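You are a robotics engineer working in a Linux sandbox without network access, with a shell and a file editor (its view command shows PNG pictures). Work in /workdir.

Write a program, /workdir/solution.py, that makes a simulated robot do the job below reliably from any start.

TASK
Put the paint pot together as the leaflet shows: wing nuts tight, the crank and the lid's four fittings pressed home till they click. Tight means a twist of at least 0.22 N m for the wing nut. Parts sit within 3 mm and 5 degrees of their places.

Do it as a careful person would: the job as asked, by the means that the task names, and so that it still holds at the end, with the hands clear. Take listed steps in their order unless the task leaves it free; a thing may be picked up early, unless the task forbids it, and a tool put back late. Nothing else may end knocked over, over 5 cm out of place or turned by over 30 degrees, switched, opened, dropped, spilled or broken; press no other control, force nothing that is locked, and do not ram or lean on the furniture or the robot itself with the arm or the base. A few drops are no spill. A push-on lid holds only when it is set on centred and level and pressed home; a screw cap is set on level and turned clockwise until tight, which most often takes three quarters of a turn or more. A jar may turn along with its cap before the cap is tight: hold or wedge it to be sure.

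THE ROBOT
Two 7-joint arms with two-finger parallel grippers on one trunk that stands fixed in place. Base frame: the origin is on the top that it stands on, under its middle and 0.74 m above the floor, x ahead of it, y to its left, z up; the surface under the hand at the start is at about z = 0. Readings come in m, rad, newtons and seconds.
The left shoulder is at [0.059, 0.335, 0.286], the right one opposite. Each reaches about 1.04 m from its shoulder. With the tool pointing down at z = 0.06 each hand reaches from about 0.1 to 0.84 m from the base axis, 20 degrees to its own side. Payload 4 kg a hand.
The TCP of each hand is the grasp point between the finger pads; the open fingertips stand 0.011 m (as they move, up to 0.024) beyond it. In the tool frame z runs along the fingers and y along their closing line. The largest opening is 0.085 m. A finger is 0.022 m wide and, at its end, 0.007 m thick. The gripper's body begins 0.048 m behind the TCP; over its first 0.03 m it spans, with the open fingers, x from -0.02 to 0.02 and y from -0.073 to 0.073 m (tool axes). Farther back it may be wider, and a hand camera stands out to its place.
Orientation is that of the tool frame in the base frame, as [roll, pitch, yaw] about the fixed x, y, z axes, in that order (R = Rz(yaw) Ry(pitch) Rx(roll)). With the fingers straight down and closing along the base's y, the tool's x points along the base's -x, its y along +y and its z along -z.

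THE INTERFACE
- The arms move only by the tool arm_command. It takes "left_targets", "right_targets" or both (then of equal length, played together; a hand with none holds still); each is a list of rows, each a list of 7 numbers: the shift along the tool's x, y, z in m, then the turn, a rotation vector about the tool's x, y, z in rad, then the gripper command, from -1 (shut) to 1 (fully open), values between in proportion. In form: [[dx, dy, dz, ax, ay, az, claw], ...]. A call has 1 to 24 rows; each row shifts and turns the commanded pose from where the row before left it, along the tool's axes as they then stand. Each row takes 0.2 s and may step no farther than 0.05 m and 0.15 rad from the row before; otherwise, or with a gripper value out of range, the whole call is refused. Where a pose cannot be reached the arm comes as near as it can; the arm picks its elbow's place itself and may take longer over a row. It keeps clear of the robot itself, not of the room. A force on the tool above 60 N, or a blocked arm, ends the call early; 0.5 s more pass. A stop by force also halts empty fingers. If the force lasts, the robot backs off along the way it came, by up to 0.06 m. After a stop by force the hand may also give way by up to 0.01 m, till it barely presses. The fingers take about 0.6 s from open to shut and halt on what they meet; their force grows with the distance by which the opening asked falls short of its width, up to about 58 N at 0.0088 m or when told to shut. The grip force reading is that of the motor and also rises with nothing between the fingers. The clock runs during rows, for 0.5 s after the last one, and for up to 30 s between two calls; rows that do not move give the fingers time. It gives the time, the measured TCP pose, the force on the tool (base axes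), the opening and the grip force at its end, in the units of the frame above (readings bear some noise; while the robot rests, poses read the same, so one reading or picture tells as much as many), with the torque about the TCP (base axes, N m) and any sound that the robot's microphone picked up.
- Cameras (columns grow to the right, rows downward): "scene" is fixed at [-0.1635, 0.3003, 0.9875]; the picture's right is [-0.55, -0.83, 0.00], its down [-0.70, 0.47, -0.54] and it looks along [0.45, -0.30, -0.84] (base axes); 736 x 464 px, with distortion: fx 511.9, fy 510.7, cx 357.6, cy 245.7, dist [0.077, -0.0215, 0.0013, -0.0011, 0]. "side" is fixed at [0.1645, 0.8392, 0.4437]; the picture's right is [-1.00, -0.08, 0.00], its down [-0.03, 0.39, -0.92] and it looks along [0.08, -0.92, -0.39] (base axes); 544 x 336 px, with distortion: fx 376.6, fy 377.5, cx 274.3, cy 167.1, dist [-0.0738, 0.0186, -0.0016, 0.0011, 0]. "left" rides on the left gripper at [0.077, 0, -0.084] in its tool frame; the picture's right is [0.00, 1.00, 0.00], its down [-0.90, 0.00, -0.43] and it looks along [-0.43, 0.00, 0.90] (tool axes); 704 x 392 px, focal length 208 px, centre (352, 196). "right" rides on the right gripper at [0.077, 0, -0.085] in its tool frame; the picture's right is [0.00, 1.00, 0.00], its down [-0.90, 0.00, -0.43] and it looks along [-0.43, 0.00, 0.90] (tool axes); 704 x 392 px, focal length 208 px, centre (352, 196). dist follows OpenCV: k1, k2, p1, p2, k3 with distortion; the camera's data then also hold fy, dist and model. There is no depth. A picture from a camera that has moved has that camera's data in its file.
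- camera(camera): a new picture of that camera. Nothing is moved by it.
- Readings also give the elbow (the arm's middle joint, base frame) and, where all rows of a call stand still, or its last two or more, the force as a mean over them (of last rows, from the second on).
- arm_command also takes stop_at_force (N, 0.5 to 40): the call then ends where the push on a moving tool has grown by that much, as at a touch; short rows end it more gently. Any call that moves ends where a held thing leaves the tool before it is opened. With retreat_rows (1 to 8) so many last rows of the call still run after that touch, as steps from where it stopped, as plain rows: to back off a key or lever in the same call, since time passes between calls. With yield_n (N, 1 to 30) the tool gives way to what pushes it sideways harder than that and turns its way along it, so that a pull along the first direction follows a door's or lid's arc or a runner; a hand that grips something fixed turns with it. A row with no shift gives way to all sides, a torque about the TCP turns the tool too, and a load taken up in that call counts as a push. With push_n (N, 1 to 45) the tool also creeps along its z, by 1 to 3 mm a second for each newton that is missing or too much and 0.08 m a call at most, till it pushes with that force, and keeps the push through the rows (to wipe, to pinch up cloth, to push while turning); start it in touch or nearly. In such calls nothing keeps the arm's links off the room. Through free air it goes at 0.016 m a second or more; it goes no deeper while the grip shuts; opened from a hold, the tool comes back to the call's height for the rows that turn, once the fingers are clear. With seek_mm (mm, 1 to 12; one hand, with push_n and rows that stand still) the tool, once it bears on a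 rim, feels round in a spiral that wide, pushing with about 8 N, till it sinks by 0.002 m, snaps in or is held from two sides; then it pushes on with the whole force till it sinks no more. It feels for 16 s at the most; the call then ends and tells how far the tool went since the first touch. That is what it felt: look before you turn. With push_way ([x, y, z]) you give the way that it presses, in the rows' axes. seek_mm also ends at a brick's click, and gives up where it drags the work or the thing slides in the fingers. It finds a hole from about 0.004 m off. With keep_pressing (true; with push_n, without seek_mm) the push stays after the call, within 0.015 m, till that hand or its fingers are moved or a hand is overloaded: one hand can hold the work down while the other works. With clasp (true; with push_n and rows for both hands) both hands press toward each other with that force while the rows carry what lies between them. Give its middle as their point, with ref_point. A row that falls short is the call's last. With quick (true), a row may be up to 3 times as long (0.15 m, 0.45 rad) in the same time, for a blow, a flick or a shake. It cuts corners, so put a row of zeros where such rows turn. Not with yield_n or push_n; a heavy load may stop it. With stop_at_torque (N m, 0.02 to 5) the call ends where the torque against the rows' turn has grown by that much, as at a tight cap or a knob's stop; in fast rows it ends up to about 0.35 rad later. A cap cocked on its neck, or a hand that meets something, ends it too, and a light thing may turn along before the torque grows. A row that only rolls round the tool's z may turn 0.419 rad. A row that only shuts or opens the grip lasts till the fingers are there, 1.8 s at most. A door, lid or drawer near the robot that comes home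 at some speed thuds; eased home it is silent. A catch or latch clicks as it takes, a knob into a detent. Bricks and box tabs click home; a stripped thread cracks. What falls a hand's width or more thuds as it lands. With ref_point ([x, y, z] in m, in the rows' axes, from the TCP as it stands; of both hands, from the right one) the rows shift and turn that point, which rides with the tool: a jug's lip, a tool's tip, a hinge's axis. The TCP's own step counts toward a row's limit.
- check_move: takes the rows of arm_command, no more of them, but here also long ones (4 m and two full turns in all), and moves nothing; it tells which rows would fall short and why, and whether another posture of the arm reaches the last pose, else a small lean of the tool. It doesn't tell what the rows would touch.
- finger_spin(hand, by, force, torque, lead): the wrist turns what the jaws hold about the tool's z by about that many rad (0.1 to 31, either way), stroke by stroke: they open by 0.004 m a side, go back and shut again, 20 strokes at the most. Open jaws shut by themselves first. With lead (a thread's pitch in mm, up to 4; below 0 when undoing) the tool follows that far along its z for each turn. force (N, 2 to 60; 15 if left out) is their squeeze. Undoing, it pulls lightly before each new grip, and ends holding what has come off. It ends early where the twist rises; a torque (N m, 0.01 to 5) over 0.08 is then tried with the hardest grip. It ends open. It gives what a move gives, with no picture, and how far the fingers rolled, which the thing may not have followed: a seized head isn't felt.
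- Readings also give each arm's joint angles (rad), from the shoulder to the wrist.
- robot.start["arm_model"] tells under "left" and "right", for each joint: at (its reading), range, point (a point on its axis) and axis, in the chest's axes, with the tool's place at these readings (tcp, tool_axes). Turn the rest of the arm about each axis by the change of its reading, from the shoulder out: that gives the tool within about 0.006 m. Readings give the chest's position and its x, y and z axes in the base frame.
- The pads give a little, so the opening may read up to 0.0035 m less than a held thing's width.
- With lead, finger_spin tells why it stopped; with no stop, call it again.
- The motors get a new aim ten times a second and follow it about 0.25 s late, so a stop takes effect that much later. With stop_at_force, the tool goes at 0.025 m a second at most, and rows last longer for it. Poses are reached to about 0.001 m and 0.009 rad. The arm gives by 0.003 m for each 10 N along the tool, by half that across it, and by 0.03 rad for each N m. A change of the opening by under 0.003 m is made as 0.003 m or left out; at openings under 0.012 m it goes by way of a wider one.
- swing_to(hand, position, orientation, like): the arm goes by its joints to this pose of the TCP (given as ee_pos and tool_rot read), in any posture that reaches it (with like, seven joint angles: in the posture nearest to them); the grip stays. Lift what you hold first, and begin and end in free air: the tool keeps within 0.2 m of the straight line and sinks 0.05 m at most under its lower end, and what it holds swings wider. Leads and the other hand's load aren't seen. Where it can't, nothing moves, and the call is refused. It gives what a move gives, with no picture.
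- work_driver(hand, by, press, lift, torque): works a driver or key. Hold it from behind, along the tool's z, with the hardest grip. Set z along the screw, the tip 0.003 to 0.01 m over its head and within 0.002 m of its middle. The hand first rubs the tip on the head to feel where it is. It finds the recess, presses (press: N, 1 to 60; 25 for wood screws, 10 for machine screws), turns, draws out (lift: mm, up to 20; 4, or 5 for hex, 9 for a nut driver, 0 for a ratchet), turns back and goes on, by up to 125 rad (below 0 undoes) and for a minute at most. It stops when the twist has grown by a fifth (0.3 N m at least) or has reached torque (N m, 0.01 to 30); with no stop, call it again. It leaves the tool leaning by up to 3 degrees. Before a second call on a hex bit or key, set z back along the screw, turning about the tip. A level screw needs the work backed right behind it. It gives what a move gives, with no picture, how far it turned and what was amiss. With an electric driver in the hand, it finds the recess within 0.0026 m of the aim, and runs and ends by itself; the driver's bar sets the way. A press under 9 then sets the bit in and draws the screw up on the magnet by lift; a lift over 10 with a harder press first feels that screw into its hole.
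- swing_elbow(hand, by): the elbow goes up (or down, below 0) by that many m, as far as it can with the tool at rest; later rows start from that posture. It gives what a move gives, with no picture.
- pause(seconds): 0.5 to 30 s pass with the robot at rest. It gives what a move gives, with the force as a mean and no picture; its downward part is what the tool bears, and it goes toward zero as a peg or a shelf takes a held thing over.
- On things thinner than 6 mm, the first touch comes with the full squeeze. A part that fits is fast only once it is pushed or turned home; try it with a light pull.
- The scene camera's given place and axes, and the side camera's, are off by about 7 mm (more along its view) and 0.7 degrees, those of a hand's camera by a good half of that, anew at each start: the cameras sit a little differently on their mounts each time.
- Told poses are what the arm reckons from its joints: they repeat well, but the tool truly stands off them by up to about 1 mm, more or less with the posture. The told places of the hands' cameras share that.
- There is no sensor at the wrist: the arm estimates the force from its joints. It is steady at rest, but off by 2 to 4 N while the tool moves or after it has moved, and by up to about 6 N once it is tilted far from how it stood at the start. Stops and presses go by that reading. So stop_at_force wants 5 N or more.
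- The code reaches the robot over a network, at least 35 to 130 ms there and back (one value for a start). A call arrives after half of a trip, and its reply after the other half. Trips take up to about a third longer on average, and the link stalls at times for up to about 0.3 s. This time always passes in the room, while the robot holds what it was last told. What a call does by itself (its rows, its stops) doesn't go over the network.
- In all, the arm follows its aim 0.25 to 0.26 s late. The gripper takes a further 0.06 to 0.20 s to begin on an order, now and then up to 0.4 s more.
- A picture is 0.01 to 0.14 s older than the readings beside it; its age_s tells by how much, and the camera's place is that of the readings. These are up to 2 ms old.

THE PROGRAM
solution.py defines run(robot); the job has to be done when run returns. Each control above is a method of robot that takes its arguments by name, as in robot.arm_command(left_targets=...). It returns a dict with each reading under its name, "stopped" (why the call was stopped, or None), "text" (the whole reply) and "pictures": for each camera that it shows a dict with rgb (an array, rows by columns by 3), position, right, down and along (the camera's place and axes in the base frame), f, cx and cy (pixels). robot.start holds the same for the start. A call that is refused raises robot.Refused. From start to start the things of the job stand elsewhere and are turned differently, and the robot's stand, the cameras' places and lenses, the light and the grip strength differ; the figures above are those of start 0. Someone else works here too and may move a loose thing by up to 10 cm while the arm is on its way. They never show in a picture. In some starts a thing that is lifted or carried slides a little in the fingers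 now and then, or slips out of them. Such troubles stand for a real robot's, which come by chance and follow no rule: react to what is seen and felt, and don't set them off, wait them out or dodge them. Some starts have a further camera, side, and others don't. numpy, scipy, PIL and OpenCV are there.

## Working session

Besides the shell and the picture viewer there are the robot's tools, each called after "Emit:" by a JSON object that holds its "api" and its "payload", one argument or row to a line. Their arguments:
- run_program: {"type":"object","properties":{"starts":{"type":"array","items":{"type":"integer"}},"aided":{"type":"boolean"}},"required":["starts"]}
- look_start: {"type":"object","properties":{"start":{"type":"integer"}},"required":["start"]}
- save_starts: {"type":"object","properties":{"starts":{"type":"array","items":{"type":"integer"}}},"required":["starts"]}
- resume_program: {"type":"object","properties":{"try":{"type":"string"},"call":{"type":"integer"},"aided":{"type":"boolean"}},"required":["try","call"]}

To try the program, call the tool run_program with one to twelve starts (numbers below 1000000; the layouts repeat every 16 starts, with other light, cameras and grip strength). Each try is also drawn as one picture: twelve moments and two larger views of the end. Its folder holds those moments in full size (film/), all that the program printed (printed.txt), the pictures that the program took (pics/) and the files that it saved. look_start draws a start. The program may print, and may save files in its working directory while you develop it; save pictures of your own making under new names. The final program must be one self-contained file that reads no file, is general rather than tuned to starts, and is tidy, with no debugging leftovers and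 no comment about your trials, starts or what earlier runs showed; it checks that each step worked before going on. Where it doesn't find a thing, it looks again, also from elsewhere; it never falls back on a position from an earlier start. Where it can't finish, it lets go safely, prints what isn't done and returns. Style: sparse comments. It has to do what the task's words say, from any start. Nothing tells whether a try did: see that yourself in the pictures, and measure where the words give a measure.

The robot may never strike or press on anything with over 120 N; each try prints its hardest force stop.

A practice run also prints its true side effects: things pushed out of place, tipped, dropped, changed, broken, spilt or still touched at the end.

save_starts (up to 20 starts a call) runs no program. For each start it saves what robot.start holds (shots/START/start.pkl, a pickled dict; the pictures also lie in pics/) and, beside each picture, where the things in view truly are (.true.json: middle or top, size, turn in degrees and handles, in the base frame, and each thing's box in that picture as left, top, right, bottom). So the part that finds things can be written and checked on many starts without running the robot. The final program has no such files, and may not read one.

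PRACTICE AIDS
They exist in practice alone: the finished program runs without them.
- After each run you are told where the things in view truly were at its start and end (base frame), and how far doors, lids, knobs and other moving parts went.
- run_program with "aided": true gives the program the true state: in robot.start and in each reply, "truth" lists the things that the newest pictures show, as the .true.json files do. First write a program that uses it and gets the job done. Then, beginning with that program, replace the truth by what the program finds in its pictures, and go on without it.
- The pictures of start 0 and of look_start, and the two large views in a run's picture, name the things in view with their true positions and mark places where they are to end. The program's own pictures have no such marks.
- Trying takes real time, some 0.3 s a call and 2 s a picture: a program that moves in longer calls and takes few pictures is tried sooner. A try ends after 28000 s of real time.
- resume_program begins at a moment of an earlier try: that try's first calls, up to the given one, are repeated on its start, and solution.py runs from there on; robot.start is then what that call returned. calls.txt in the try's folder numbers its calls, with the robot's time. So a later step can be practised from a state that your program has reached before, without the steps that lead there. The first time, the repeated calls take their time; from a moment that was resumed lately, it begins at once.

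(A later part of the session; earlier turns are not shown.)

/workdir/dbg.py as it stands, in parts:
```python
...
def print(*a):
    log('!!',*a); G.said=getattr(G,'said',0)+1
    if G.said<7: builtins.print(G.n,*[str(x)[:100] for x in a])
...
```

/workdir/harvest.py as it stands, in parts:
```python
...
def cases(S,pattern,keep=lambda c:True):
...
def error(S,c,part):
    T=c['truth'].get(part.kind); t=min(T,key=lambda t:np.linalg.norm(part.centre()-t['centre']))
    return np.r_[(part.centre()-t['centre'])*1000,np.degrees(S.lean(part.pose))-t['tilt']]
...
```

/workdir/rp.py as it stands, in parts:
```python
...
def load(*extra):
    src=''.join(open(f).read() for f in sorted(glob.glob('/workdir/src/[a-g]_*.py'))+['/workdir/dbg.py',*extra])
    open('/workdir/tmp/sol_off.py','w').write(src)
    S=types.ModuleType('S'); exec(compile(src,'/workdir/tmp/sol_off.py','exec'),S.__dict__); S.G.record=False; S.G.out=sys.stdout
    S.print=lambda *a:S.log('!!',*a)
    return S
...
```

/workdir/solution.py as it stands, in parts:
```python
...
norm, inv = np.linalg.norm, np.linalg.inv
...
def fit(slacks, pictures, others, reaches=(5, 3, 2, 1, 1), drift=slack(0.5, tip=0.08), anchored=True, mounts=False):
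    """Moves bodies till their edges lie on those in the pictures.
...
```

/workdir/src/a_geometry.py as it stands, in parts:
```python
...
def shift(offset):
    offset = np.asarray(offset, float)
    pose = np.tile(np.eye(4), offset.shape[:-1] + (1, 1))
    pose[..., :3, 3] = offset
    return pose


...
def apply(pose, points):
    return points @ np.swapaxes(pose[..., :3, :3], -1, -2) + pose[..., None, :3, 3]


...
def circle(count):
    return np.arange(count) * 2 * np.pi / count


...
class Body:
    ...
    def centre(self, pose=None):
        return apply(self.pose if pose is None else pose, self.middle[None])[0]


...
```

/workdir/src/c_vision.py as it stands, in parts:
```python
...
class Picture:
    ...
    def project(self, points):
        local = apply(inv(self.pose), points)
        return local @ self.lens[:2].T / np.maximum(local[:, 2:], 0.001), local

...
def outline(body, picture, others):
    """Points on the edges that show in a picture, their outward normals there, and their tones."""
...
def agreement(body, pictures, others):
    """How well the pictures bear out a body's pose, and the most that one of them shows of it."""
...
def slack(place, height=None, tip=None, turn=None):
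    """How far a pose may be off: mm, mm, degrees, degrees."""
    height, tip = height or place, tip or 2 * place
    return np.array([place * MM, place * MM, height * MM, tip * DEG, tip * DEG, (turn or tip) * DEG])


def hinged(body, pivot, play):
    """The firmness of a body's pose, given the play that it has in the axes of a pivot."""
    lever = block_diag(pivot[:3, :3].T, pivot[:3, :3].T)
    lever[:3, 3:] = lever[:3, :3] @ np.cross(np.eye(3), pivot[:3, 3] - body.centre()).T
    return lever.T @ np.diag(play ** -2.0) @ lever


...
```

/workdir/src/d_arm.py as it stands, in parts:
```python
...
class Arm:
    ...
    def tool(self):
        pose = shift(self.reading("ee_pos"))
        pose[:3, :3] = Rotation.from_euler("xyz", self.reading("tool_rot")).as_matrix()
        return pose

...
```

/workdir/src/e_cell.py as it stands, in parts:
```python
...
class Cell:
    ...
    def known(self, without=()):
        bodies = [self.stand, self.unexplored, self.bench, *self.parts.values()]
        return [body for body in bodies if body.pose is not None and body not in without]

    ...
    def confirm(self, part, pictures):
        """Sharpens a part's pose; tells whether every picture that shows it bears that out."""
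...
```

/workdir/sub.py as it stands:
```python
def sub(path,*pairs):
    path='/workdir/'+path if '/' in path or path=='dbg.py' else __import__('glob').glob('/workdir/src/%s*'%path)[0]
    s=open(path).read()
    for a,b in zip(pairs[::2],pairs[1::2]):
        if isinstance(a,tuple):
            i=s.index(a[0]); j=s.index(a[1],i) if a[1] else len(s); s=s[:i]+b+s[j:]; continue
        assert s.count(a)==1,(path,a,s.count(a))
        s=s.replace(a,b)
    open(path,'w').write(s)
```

```bash
cd /workdir && cat > see.py <<'E'
"""see.py RUN:N[:WHAT] ... : draws recorded fits (tmp/v.png)"""
import sys; sys.path.insert(0,'/workdir')
from harvest import *
def tile(S,cell,part,pic,size=300,half=None,plain=False):
    c=pic.project(part.centre()[None]); h=half or max(22,1.5*part.reach*pic.lens[0,0]/c[1][0,2]); c=c[0][0]; z=size/2/h
    M=np.array([[z,0,size/2-z*c[0]],[0,z,size/2-z*c[1]]]); im=cv2.warpAffine(pic.rgb,M,(size,size),flags=cv2.INTER_CUBIC)
    if not plain:
        for p in pic.project(S.apply(part.pose,S.outline(part,pic,cell.known())[0]))[0]: cv2.circle(im,tuple(np.round(M@[*p,1]).astype(int).tolist()),1,(0,255,0),-1)
    return im
def sheet(tiles,cols=4):
    tiles=tiles+[0*tiles[0]]*(-len(tiles)%cols)
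    cv2.imwrite('/workdir/tmp/v.png',np.vstack([np.hstack(tiles[i:i+cols]) for i in range(0,len(tiles),cols)])[...,::-1])
def one(S,run,n,what=None):
    return list(cases(S,run,lambda c:c['n']==n and what in(None,c['what'])))[-1]
if __name__=='__main__':
    T=[]; S=load()
    for a in sys.argv[1:]:
        run,n,*what=a.split(':'); c,cell,part,pics=one(S,run,int(n),*what)
        T+=[tile(S,cell,part,p) for p in pics]
    sheet(T)
E
cat > tmp/q.py <<'E'
import sys; sys.path.insert(0,'/workdir')
from see import *
S=load();T=[]
for run,n in(('025_start0',310),('025_start2',365),('025_start2',321),('025_start2',297)):
    c,cell,part,P=one(S,run,n); arm=P[1].arm; part.pose=arm.tool@c['nominal']
    S.fit({part:S.hinged(part,arm.tool,S.FIRM_GRIP)},P,cell.known(),(3,2,1,1)); print(error(S,c,part),S.agreement(part,P[1:],cell.known()))
    T+=[tile(S,cell,part,P[1],plain=True),tile(S,cell,part,P[1])]
sheet(T)
E
python3 tmp/q.py
```

```text
[ 0.3351  0.1168 -0.5472 -0.2762] (np.float64(0.5294089889611294), np.float64(0.8089171974522293))
[0.0133 0.5316 1.5024 0.2099] (np.float64(0.5038296575773009), np.float64(0.82))
[-0.6008 -0.8135  1.2281 -0.0184] (np.float64(0.7893189423172566), np.float64(0.8258064516129032))
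[-0.4586 -0.5229  0.5283  0.3478] (np.float64(0.7561349028628562), np.float64(0.8258064516129032))
```

View /workdir/tmp/v.png

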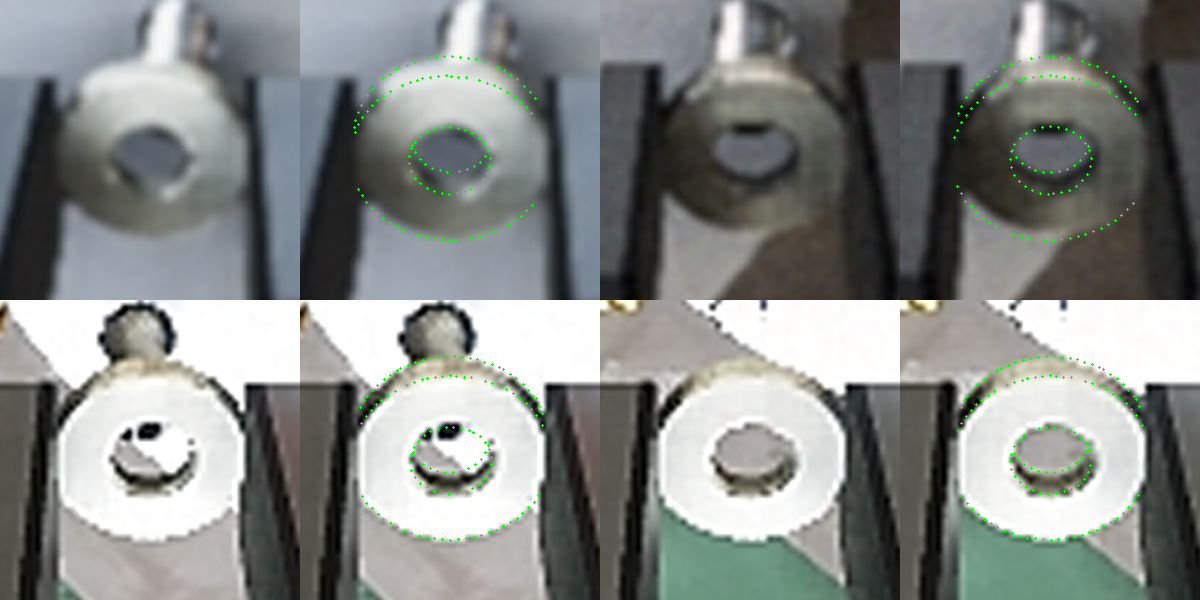

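```bash
cd /workdir && python3 - <<'E'
from sub import sub
sub('c_vis','[0] - 0.1 * norm(slide[3:])','[0] - 0.1 * norm(slide[3:]) - 15 * norm(slide[:3])')
E
cat > tmp/q.py <<'E'
import sys; sys.path.insert(0,'/workdir')
from see import *
S=load();T=[]
c,cell,part,P=one(S,'025_start0',228)
part.pose=S.shift([.245,.06,.021]); S.fit({part:S.slack(2,.1,.1)},P,cell.known()); print(error(S,c,part),[S.agreement(part,[p],cell.known()) for p in P])
T+=[tile(S,cell,part,p) for p in P]
cell.confirm(part,P);print([S.agreement(part,[p],cell.known()) for p in P])
T+=[tile(S,cell,part,p) for p in P]
sheet(T)
print([t for t in c['truth']['washer']][0])
E
python3 tmp/q.py
```

```text
[-0.5501 -0.043   0.033   0.0069] [(np.float64(0.8436957116082843), np.float64(0.9545454545454546)), (np.float64(0.7246448009467943), np.float64(0.8972602739726028))]
 228     0    1 confirm washer 1 [0.246 0.06  0.025] 0.86 [[0.75, 0.97], [0.7, 0.95]] err [ 0.6 -0.2  1.9] tilt 7/0
[(np.float64(0.7512556694062649), np.float64(0.9675324675324676)), (np.float64(0.6965065016389437), np.float64(0.9466666666666667))]
{'name': 'nylon washer', 'centre': [0.245, 0.005, 0.023], 'size': [0.022, 0.021, 0.004], 'yaw': -90.0, 'tilt': 0, 'foot_top_z': [0.021, 0.025]}
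```

View /workdir/tmp/v.png

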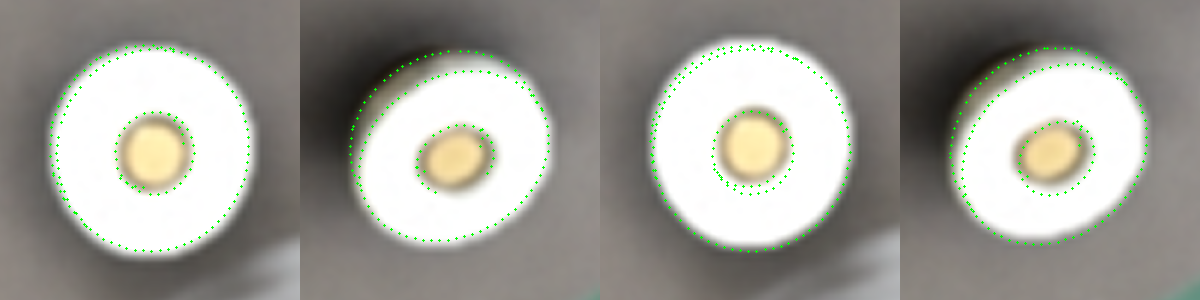

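```bash
cd /workdir && ls && wc -l src/*.py dbg.py
```

```text
__pycache__
bak
build.sh
calls.py
dbg.py
dev.py
harvest.py
lg.sh
m1.py
m2.py
meas.py
pics
rp.py
runs
see.py
shots
solution.py
src
start0
sub.py
tmp
tools.py
  222 src/a_geometry.py
  117 src/b_models.py
  426 src/c_vision.py
  313 src/d_arm.py
   91 src/d_plan.py
  257 src/e_cell.py
  338 src/f_handle.py
  193 src/g_job.py
   68 dbg.py
 2025 total
```

```bash
cd /workdir && cat src/a_geometry.py src/b_models.py
```

```text
"""Puts the paint pot together in the order of the leaflet."""
from functools import lru_cache, reduce
from itertools import product
from types import SimpleNamespace

import cv2
import numpy as np
from scipy.linalg import block_diag
from scipy.spatial.transform import Rotation

MM = 0.001
DEG = np.pi / 180
X, Y, Z = range(3)
UP = np.array([0.0, 0.0, 1.0])
norm, inv = np.linalg.norm, np.linalg.inv


class Setback(Exception):
    """A step went wrong in a way that another try may mend."""


class Lost(Setback):
    """A part wasn't found anywhere."""


# ---------------------------------------------------------------- geometry

def shift(offset):
    offset = np.asarray(offset, float)
    pose = np.tile(np.eye(4), offset.shape[:-1] + (1, 1))
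    pose[..., :3, 3] = offset
    return pose


def rise(height):
    return shift(np.multiply.outer(height, UP))


def spin(axis, angle):
    angle = np.asarray(angle, float)
    pose = np.tile(np.eye(4), angle.shape + (1, 1))
    i, j = (axis + 1) % 3, (axis + 2) % 3
    pose[..., i, i] = pose[..., j, j] = np.cos(angle)
    pose[..., j, i], pose[..., i, j] = np.sin(angle), -np.sin(angle)
    return pose


def screw(step):
    """The pose of a shift (first three numbers) and a rotation vector (last three)."""
    pose = shift(step[:3])
    pose[:3, :3] = Rotation.from_rotvec(step[3:]).as_matrix()
    return pose


def unscrew(pose):
    return np.r_[pose[:3, 3], Rotation.from_matrix(pose[:3, :3]).as_rotvec()]


def apply(pose, points):
    return points @ np.swapaxes(pose[..., :3, :3], -1, -2) + pose[..., None, :3, 3]


def between(start, end, count):
    step = unscrew(inv(start) @ end)
    return np.array([start @ screw(step * share) for share in np.linspace(0, 1, count)])


def aimed(origin, direction):
    """A pose at origin whose z points along direction."""
    x, y, z = direction
    return shift(origin) @ spin(Z, np.arctan2(y, x)) @ spin(Y, np.arctan2(np.hypot(x, y), z))


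def heading(pose):
    return np.arctan2(pose[1, 0], pose[0, 0])


def levelled(pose, height):
    return shift([*pose[:2, 3], height]) @ spin(Z, heading(pose))


def lean(pose):
    return np.arccos(np.clip(pose[..., 2, 2], -1, 1))


def wrap(angle):
    return (angle + np.pi) % (2 * np.pi) - np.pi


def circle(count):
    return np.arange(count) * 2 * np.pi / count


def prism_faces(rim, half):
    """Outward normals and offsets of an upright prism's faces, the two caps last."""
    sides = np.roll(rim, -1, 0) - rim
    normals = sides[:, ::-1] * [1, -1] / norm(sides, axis=1)[:, None]
    return (np.vstack([np.c_[normals, np.zeros(len(rim))], UP, -UP]),
            np.r_[(normals * rim).sum(1), half, half])


def crossing(normals, offsets, start, rays):
    """Where rays enter and leave a convex solid, in ray lengths."""
    slopes = rays @ normals.T + 1e-12
    lengths = (offsets - normals @ start) / slopes
    return np.where(slopes < 0, lengths, 0).max(1), np.where(slopes > 0, lengths, 1).min(1)


class Piece:
    """A prism of one tone, round (outline: radius) or convex, perhaps bored. Sizes in mm."""

    def __init__(self, tone, outline, bottom, top, at=(0, 0), bore=0, frame=np.eye(4)):
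        self.tone, self.bore, self.half, self.lowest = tone, bore * MM, (top - bottom) / 2 * MM, bottom == 0
        self.frame = frame @ shift(np.r_[at, (bottom + top) / 2] * MM)
        self.inverse = inv(self.frame)
        self.round = np.isscalar(outline)
        if self.round:
            self.radius = outline * MM
            angles = circle(24 if outline < 12 else 72)
            rim = self.radius * np.c_[np.cos(angles), np.sin(angles)]
        else:
            rim = np.array(outline) * MM
        self.normals, self.offsets = prism_faces(rim, self.half)
        self.corners = apply(self.frame, np.array(
            [(x, y, z) for z in (-self.half, self.half) for x, y in rim]))
        self.middle = self.corners.mean(0)
        self.reach = norm(self.corners - self.middle, axis=1).max()

    def distance(self, points):
        local = apply(self.inverse, points)
        radial = np.hypot(local[:, 0], local[:, 1])
        side = radial - self.radius if self.round else (local @ self.normals[:-2].T - self.offsets[:-2]).max(1)
        if self.bore:
            side = np.maximum(side, self.bore - radial)
        cap = np.abs(local[:, 2]) - self.half
        return (np.hypot(np.maximum(side, 0), np.maximum(cap, 0))
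                + np.minimum(np.maximum(side, cap), 0))

    def blocks(self, eye, points):
        """Which of the points it hides from the eye."""
        start = apply(self.inverse, eye[None])[0]
        rays = apply(self.inverse, points) - start
        enter, leave = crossing(self.normals, self.offsets - 0.0002, start, rays)
        if not self.bore:
            return enter < leave
        first, last = crossing(self.normals[:-2], self.bore + 0.0002, start, rays)
        return (enter < leave) & ((enter < first) | (leave > last))

    def skin(self):
        rims = self.corners.reshape(2, -1, 3)[:, ::2 if self.round else 1]
        return np.linspace(rims[0], rims[1], 2 + int(self.half / 0.008)).reshape(-1, 3)


def box(tone, x, y, z, **options):
    return Piece(tone, [(x[0], y[0]), (x[1], y[0]), (x[1], y[1]), (x[0], y[1])], *z, **options)


def rod(start, end, radius):
    line = np.subtract(end, start)
    return Piece(None, radius / MM, 0, norm(line) / MM, frame=aimed(start, line))


class Body:
    """Pieces that move together. Its pose is None while it isn't known where it is.

    Marks only show on it. Rests are the ways in which it lies, as a tip and a roll in degrees.
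    """

    def __init__(self, name, pieces, pose=None, marks=(), rests=((0, 0),), round_=False):
        self.name, self.pieces, self.pose, self.marks, self.round = name, pieces, pose, list(marks), round_
        self.corners = np.vstack([piece.corners for piece in pieces])
        self.middle = (self.corners.min(0) + self.corners.max(0)) / 2
        self.reach = norm(self.corners - self.middle, axis=1).max()
        self.bounds = np.array([p.middle for p in pieces]), np.array([p.reach for p in pieces])
        turns = [spin(Y, tip * DEG) @ spin(Z, roll * DEG) for tip, roll in rests]
        self.rests = [shift(-apply(turn, self.middle[None])[0] * [1, 1, 0] - UP * apply(turn, self.corners)[:, 2].min())
                      @ turn for turn in turns]

    def centre(self, pose=None):
        return apply(self.pose if pose is None else pose, self.middle[None])[0]


def distances(bodies, points, radii=0.0, limit=0.05):
    """Room between spheres and the nearest of the bodies, up to limit."""
    flat = points.reshape(-1, 3)
    radii = np.broadcast_to(radii, points.shape[:-1]).ravel()
    room = np.full(len(flat), limit)
    low, high = flat.min(0), flat.max(0)
    slack = radii.max() + limit
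    for body in bodies:
        centre = body.centre()
        if norm(centre - np.clip(centre, low, high)) > body.reach + slack:
            continue
        local = apply(inv(body.pose), flat)
        square = (local * local).sum(1)
        for piece in body.pieces:
            apart = square - 2 * local @ piece.middle + piece.middle @ piece.middle
            near = np.flatnonzero(apart < (piece.reach + radii + limit) ** 2)
            if len(near):
                room[near] = np.minimum(room[near], piece.distance(local[near]) - radii[near])
    return room.reshape(points.shape[:-1])


def in_line_of_sight(centres, radii, eye, points):
    """For each point and each sphere, whether the line from the eye to the point meets it."""
    rays, centres = points - eye, centres - eye
    lengths = norm(rays, axis=1)[:, None]
    along = rays @ centres.T / lengths
    nearest = np.clip(along, 0, lengths)
    return (centres * centres).sum(1) - 2 * nearest * along + nearest ** 2 < radii ** 2


def hidden(bodies, eye, points):
    """Which of the points lie behind one of the bodies."""
    result = np.zeros(len(points), bool)
    for body in bodies:
        start, local = apply(inv(body.pose), eye[None])[0], apply(inv(body.pose), points)
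        near = in_line_of_sight(*body.bounds, start, local)
        for k in np.flatnonzero(near.any(0)):
            asked = near[:, k] & ~result
            result[asked] = body.pieces[k].blocks(start, local[asked])
    return result


# ---------------------------------------------------------------- the things (sizes in mm)

STUDS = [76 * np.array([np.cos(a * DEG), np.sin(a * DEG)]) for a in (180, 55, -55)]
PORTS = {"black": (46, 0), "white": (-1.6, 44.1), "red": (-36.2, 24.8), "blue": (-23, -39.8)}
WING = [(6.6, 2), (17, 6), (18.6, 18), (16.2, 21.5), (9, 21.5), (6.3, 12)]
HOLDERS = {"pot": (0, 0, 12), "lid": (60, 230, 22), "gasket": (-70, -330, 22), "tube": (85, -340, 12),
           "washer 1": (-125, 150, 21), "washer 2": (-125, 205, 21), "washer 3": (-125, 260, 21)}
SMALL_KINDS = ["stirrer", "tube", "coupler", "valve", "gauge", "crank", "nut"]
BOARD_TOP = 0.012
DOWN = spin(Y, np.pi)


class Part(Body):
    """A loose thing. Its origin is the middle of its underside as it stands in the pot.

    A hold is a tool pose at the point between the pads, a width, and how far the two contacts lie
    to either side of the closing line.
    """

    def __init__(self, name, pieces, holds=(), round_=True, **options):
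        super().__init__(name, pieces, round_=round_, **options)
        self.holds, self.kind = holds, name.split()[0]
        self.skin = np.vstack([piece.skin() for piece in pieces])
        self.seat = self.last = None


def hole(radius, height, at=(0, 0)):
    return Piece("hole", radius, height - 0.01, height, at)


def hold(point, width, direction, spread=0):
    return shift(np.array(point) * MM) @ spin(Z, direction - np.pi / 2) @ DOWN, width * MM, spread


def across(height, width):
    return [hold((0, 0, height), width, a) for a in circle(24)]


def by_wall(radius, height, width):
    return [hold((radius * np.cos(a), radius * np.sin(a), height), width, a + turn)
            for a in circle(24) for turn in (0, np.pi)]


def both_ways(point, width, skews=(0,)):
    return [hold(point, width * np.cos(a * DEG), a * DEG + turn, max(width / 2 * np.sin(abs(a) * DEG) - 1.5, 0))
            for a in skews for turn in (0, np.pi)]


def end_to_end(length, spread=0):
    return [(rise(length / 2 * MM) @ spin(X, turn), length * MM, spread) for turn in (np.pi / 2, -np.pi / 2)]


def tipped(*angles):
    return [(angle, 0) for angle in angles]


def make_parts():
    parts = [
        Part("pot", [Piece("grey", 88, 94, 100, bore=57), Piece(None, 62, 10, 94, bore=57),
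                     Piece(None, 73, 0, 14, bore=57)] + [Piece("steel", 3.8, 100, 132, at) for at in STUDS],
             round_=False),
        Part("lid", [Piece("grey", 88, 0, 6), Piece("grey", 14.8, 6, 36, bore=4.2)]
             + [Piece(tone, 9.2, 6, 16, at, 4.3) for tone, at in PORTS.items()],
             across(28, 30), marks=[hole(4.4, 6, at) for at in STUDS], round_=False),
        Part("liner", [Piece("white", 55, 0, 97, bore=52), Piece(None, 52, 0, 4)], by_wall(53, 93, 4),
             marks=[Piece("grey", 36, 4, 8, bore=31.5), Piece("white", 53.5, 95, 96)], rests=tipped(0, 90)),
        Part("stirrer", [Piece("steel", 30, 0, 12, bore=27), Piece("steel", 4, 0, 154)], across(144, 8),
             rests=tipped(0, 100)),
        Part("gasket", [Piece("blue", 67, 0, 6, bore=55)], by_wall(61, 3, 12)),
        Part("tube", [Piece("steel", 4, 0, 90), Piece("white", 9, 90, 108), Piece("steel", 5, 108, 120)],
             across(101, 18), rests=tipped(0, 87)),
        Part("coupler", [Piece("brass", 4, 0, 12), Piece("blue", 9, 12, 30), Piece("brass", 5, 30, 42)],
             across(24, 18), rests=tipped(90, 0)),
        Part("valve", [Piece("brass", 4, 0, 12), Piece("brass", 6.7, 12, 27), Piece("red", 8.5, 27, 38)],
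             across(32, 17), rests=tipped(86, 0, 180)),
        Part("gauge", [Piece("brass", 4, 0, 12), Piece("brass", 7, 12, 24), Piece("black", 20, 24, 40)],
             across(33, 40), marks=[Piece("white", 18.4, 39.99, 40)], rests=tipped(0, 58, 90, 180)),
        Part("crank", [Piece("black", 10, 0, 19), box("black", (0, 43), (-6.3, 6.3), (12, 18.5)),
                       Piece("wood", 8, 18.5, 42, (36, 0))],
             both_ways((36, 0, 33), 16), round_=False, rests=[(90, 90), (90, -90), (0, 0), (20, 0), (153, 0)]),
    ]
    wings = [Piece("brass", WING, -2, 2, frame=spin(Z, a) @ spin(X, np.pi / 2)) for a in (0, np.pi)]
    for number in (1, 2, 3):
        parts.append(Part(f"washer {number}", [Piece("white", 11, 0, 4, bore=4.5)], across(2, 22)))
        parts.append(Part(f"nut {number}", [Piece("brass", 7.8, 0, 10, bore=4), *wings],
                          both_ways((0, 0, 17), 37.2, (0, 10, -10, 19, -19)) + end_to_end(21.5, 8), round_=False,
                          rests=[(90, 90), (90, 71), (90, 109), (116, 90), (0, 0)]))
    return {part.name: part for part in parts}


def make_bench():
    """The board with its holders and what stands round it, from where the pot first stands."""
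    holders = [box("wood", (-18.5, 18.5), (-18.5, 18.5), (12, 61), at=(85, -340), bore=5),
               box("wood", (-38, 138), (367, 403), (12, 28)),
               box("wood", (-115, -95), (342, 350), (12, 34)), Piece("wood", 3.3, 12, 28, (-105, 382))]
    for y in (150, 205, 260):
        holders += [Piece("wood", 3.3, 12, 22, (-70, y)), Piece("wood", 7, 12, 21, (-125, y)),
                    Piece("wood", 3.3, 21, 28, (-125, y))]
    holders += [box("wood", (x - 4, x + 4), (-400, -260), (12, 22)) for x in (-100, -40)]
    holders += [box("wood", (0, 120), (y - 4, y + 4), (12, 22)) for y in (180, 280)]
    slope = shift([0.186, 0, 0.012]) @ spin(Y, 36 * DEG)
    bench = Body("bench", holders + [
        box(None, (-170, 390), (-505, 475), (-50, 12)),
        box(None, (0, 300), (-212, 212), (0, 330), frame=slope),
        box(None, (370, 900), (-1000, 1000), (0, 60)),
        box(None, (415, 900), (-1000, 1000), (0, 1500)),
        box(None, (-900, 900), (-900, -560), (0, 1500))])
    bench.rests = [np.eye(4)]
    return bench


def make_stand():
    pieces = [box(None, (-1000, 1000), (-1000, 1000), (-100, 0)), Piece(None, 52, 0, 110),
              box(None, (-95, 85), (-40, 40), (95, 155)), rod((0.012, 0, 0.1), (-0.176, 0, 0.8), 0.035)]
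    return Body("stand", pieces + [Piece(None, 55, 0, 345, (60, y)) for y in (330, -330)], np.eye(4))
```

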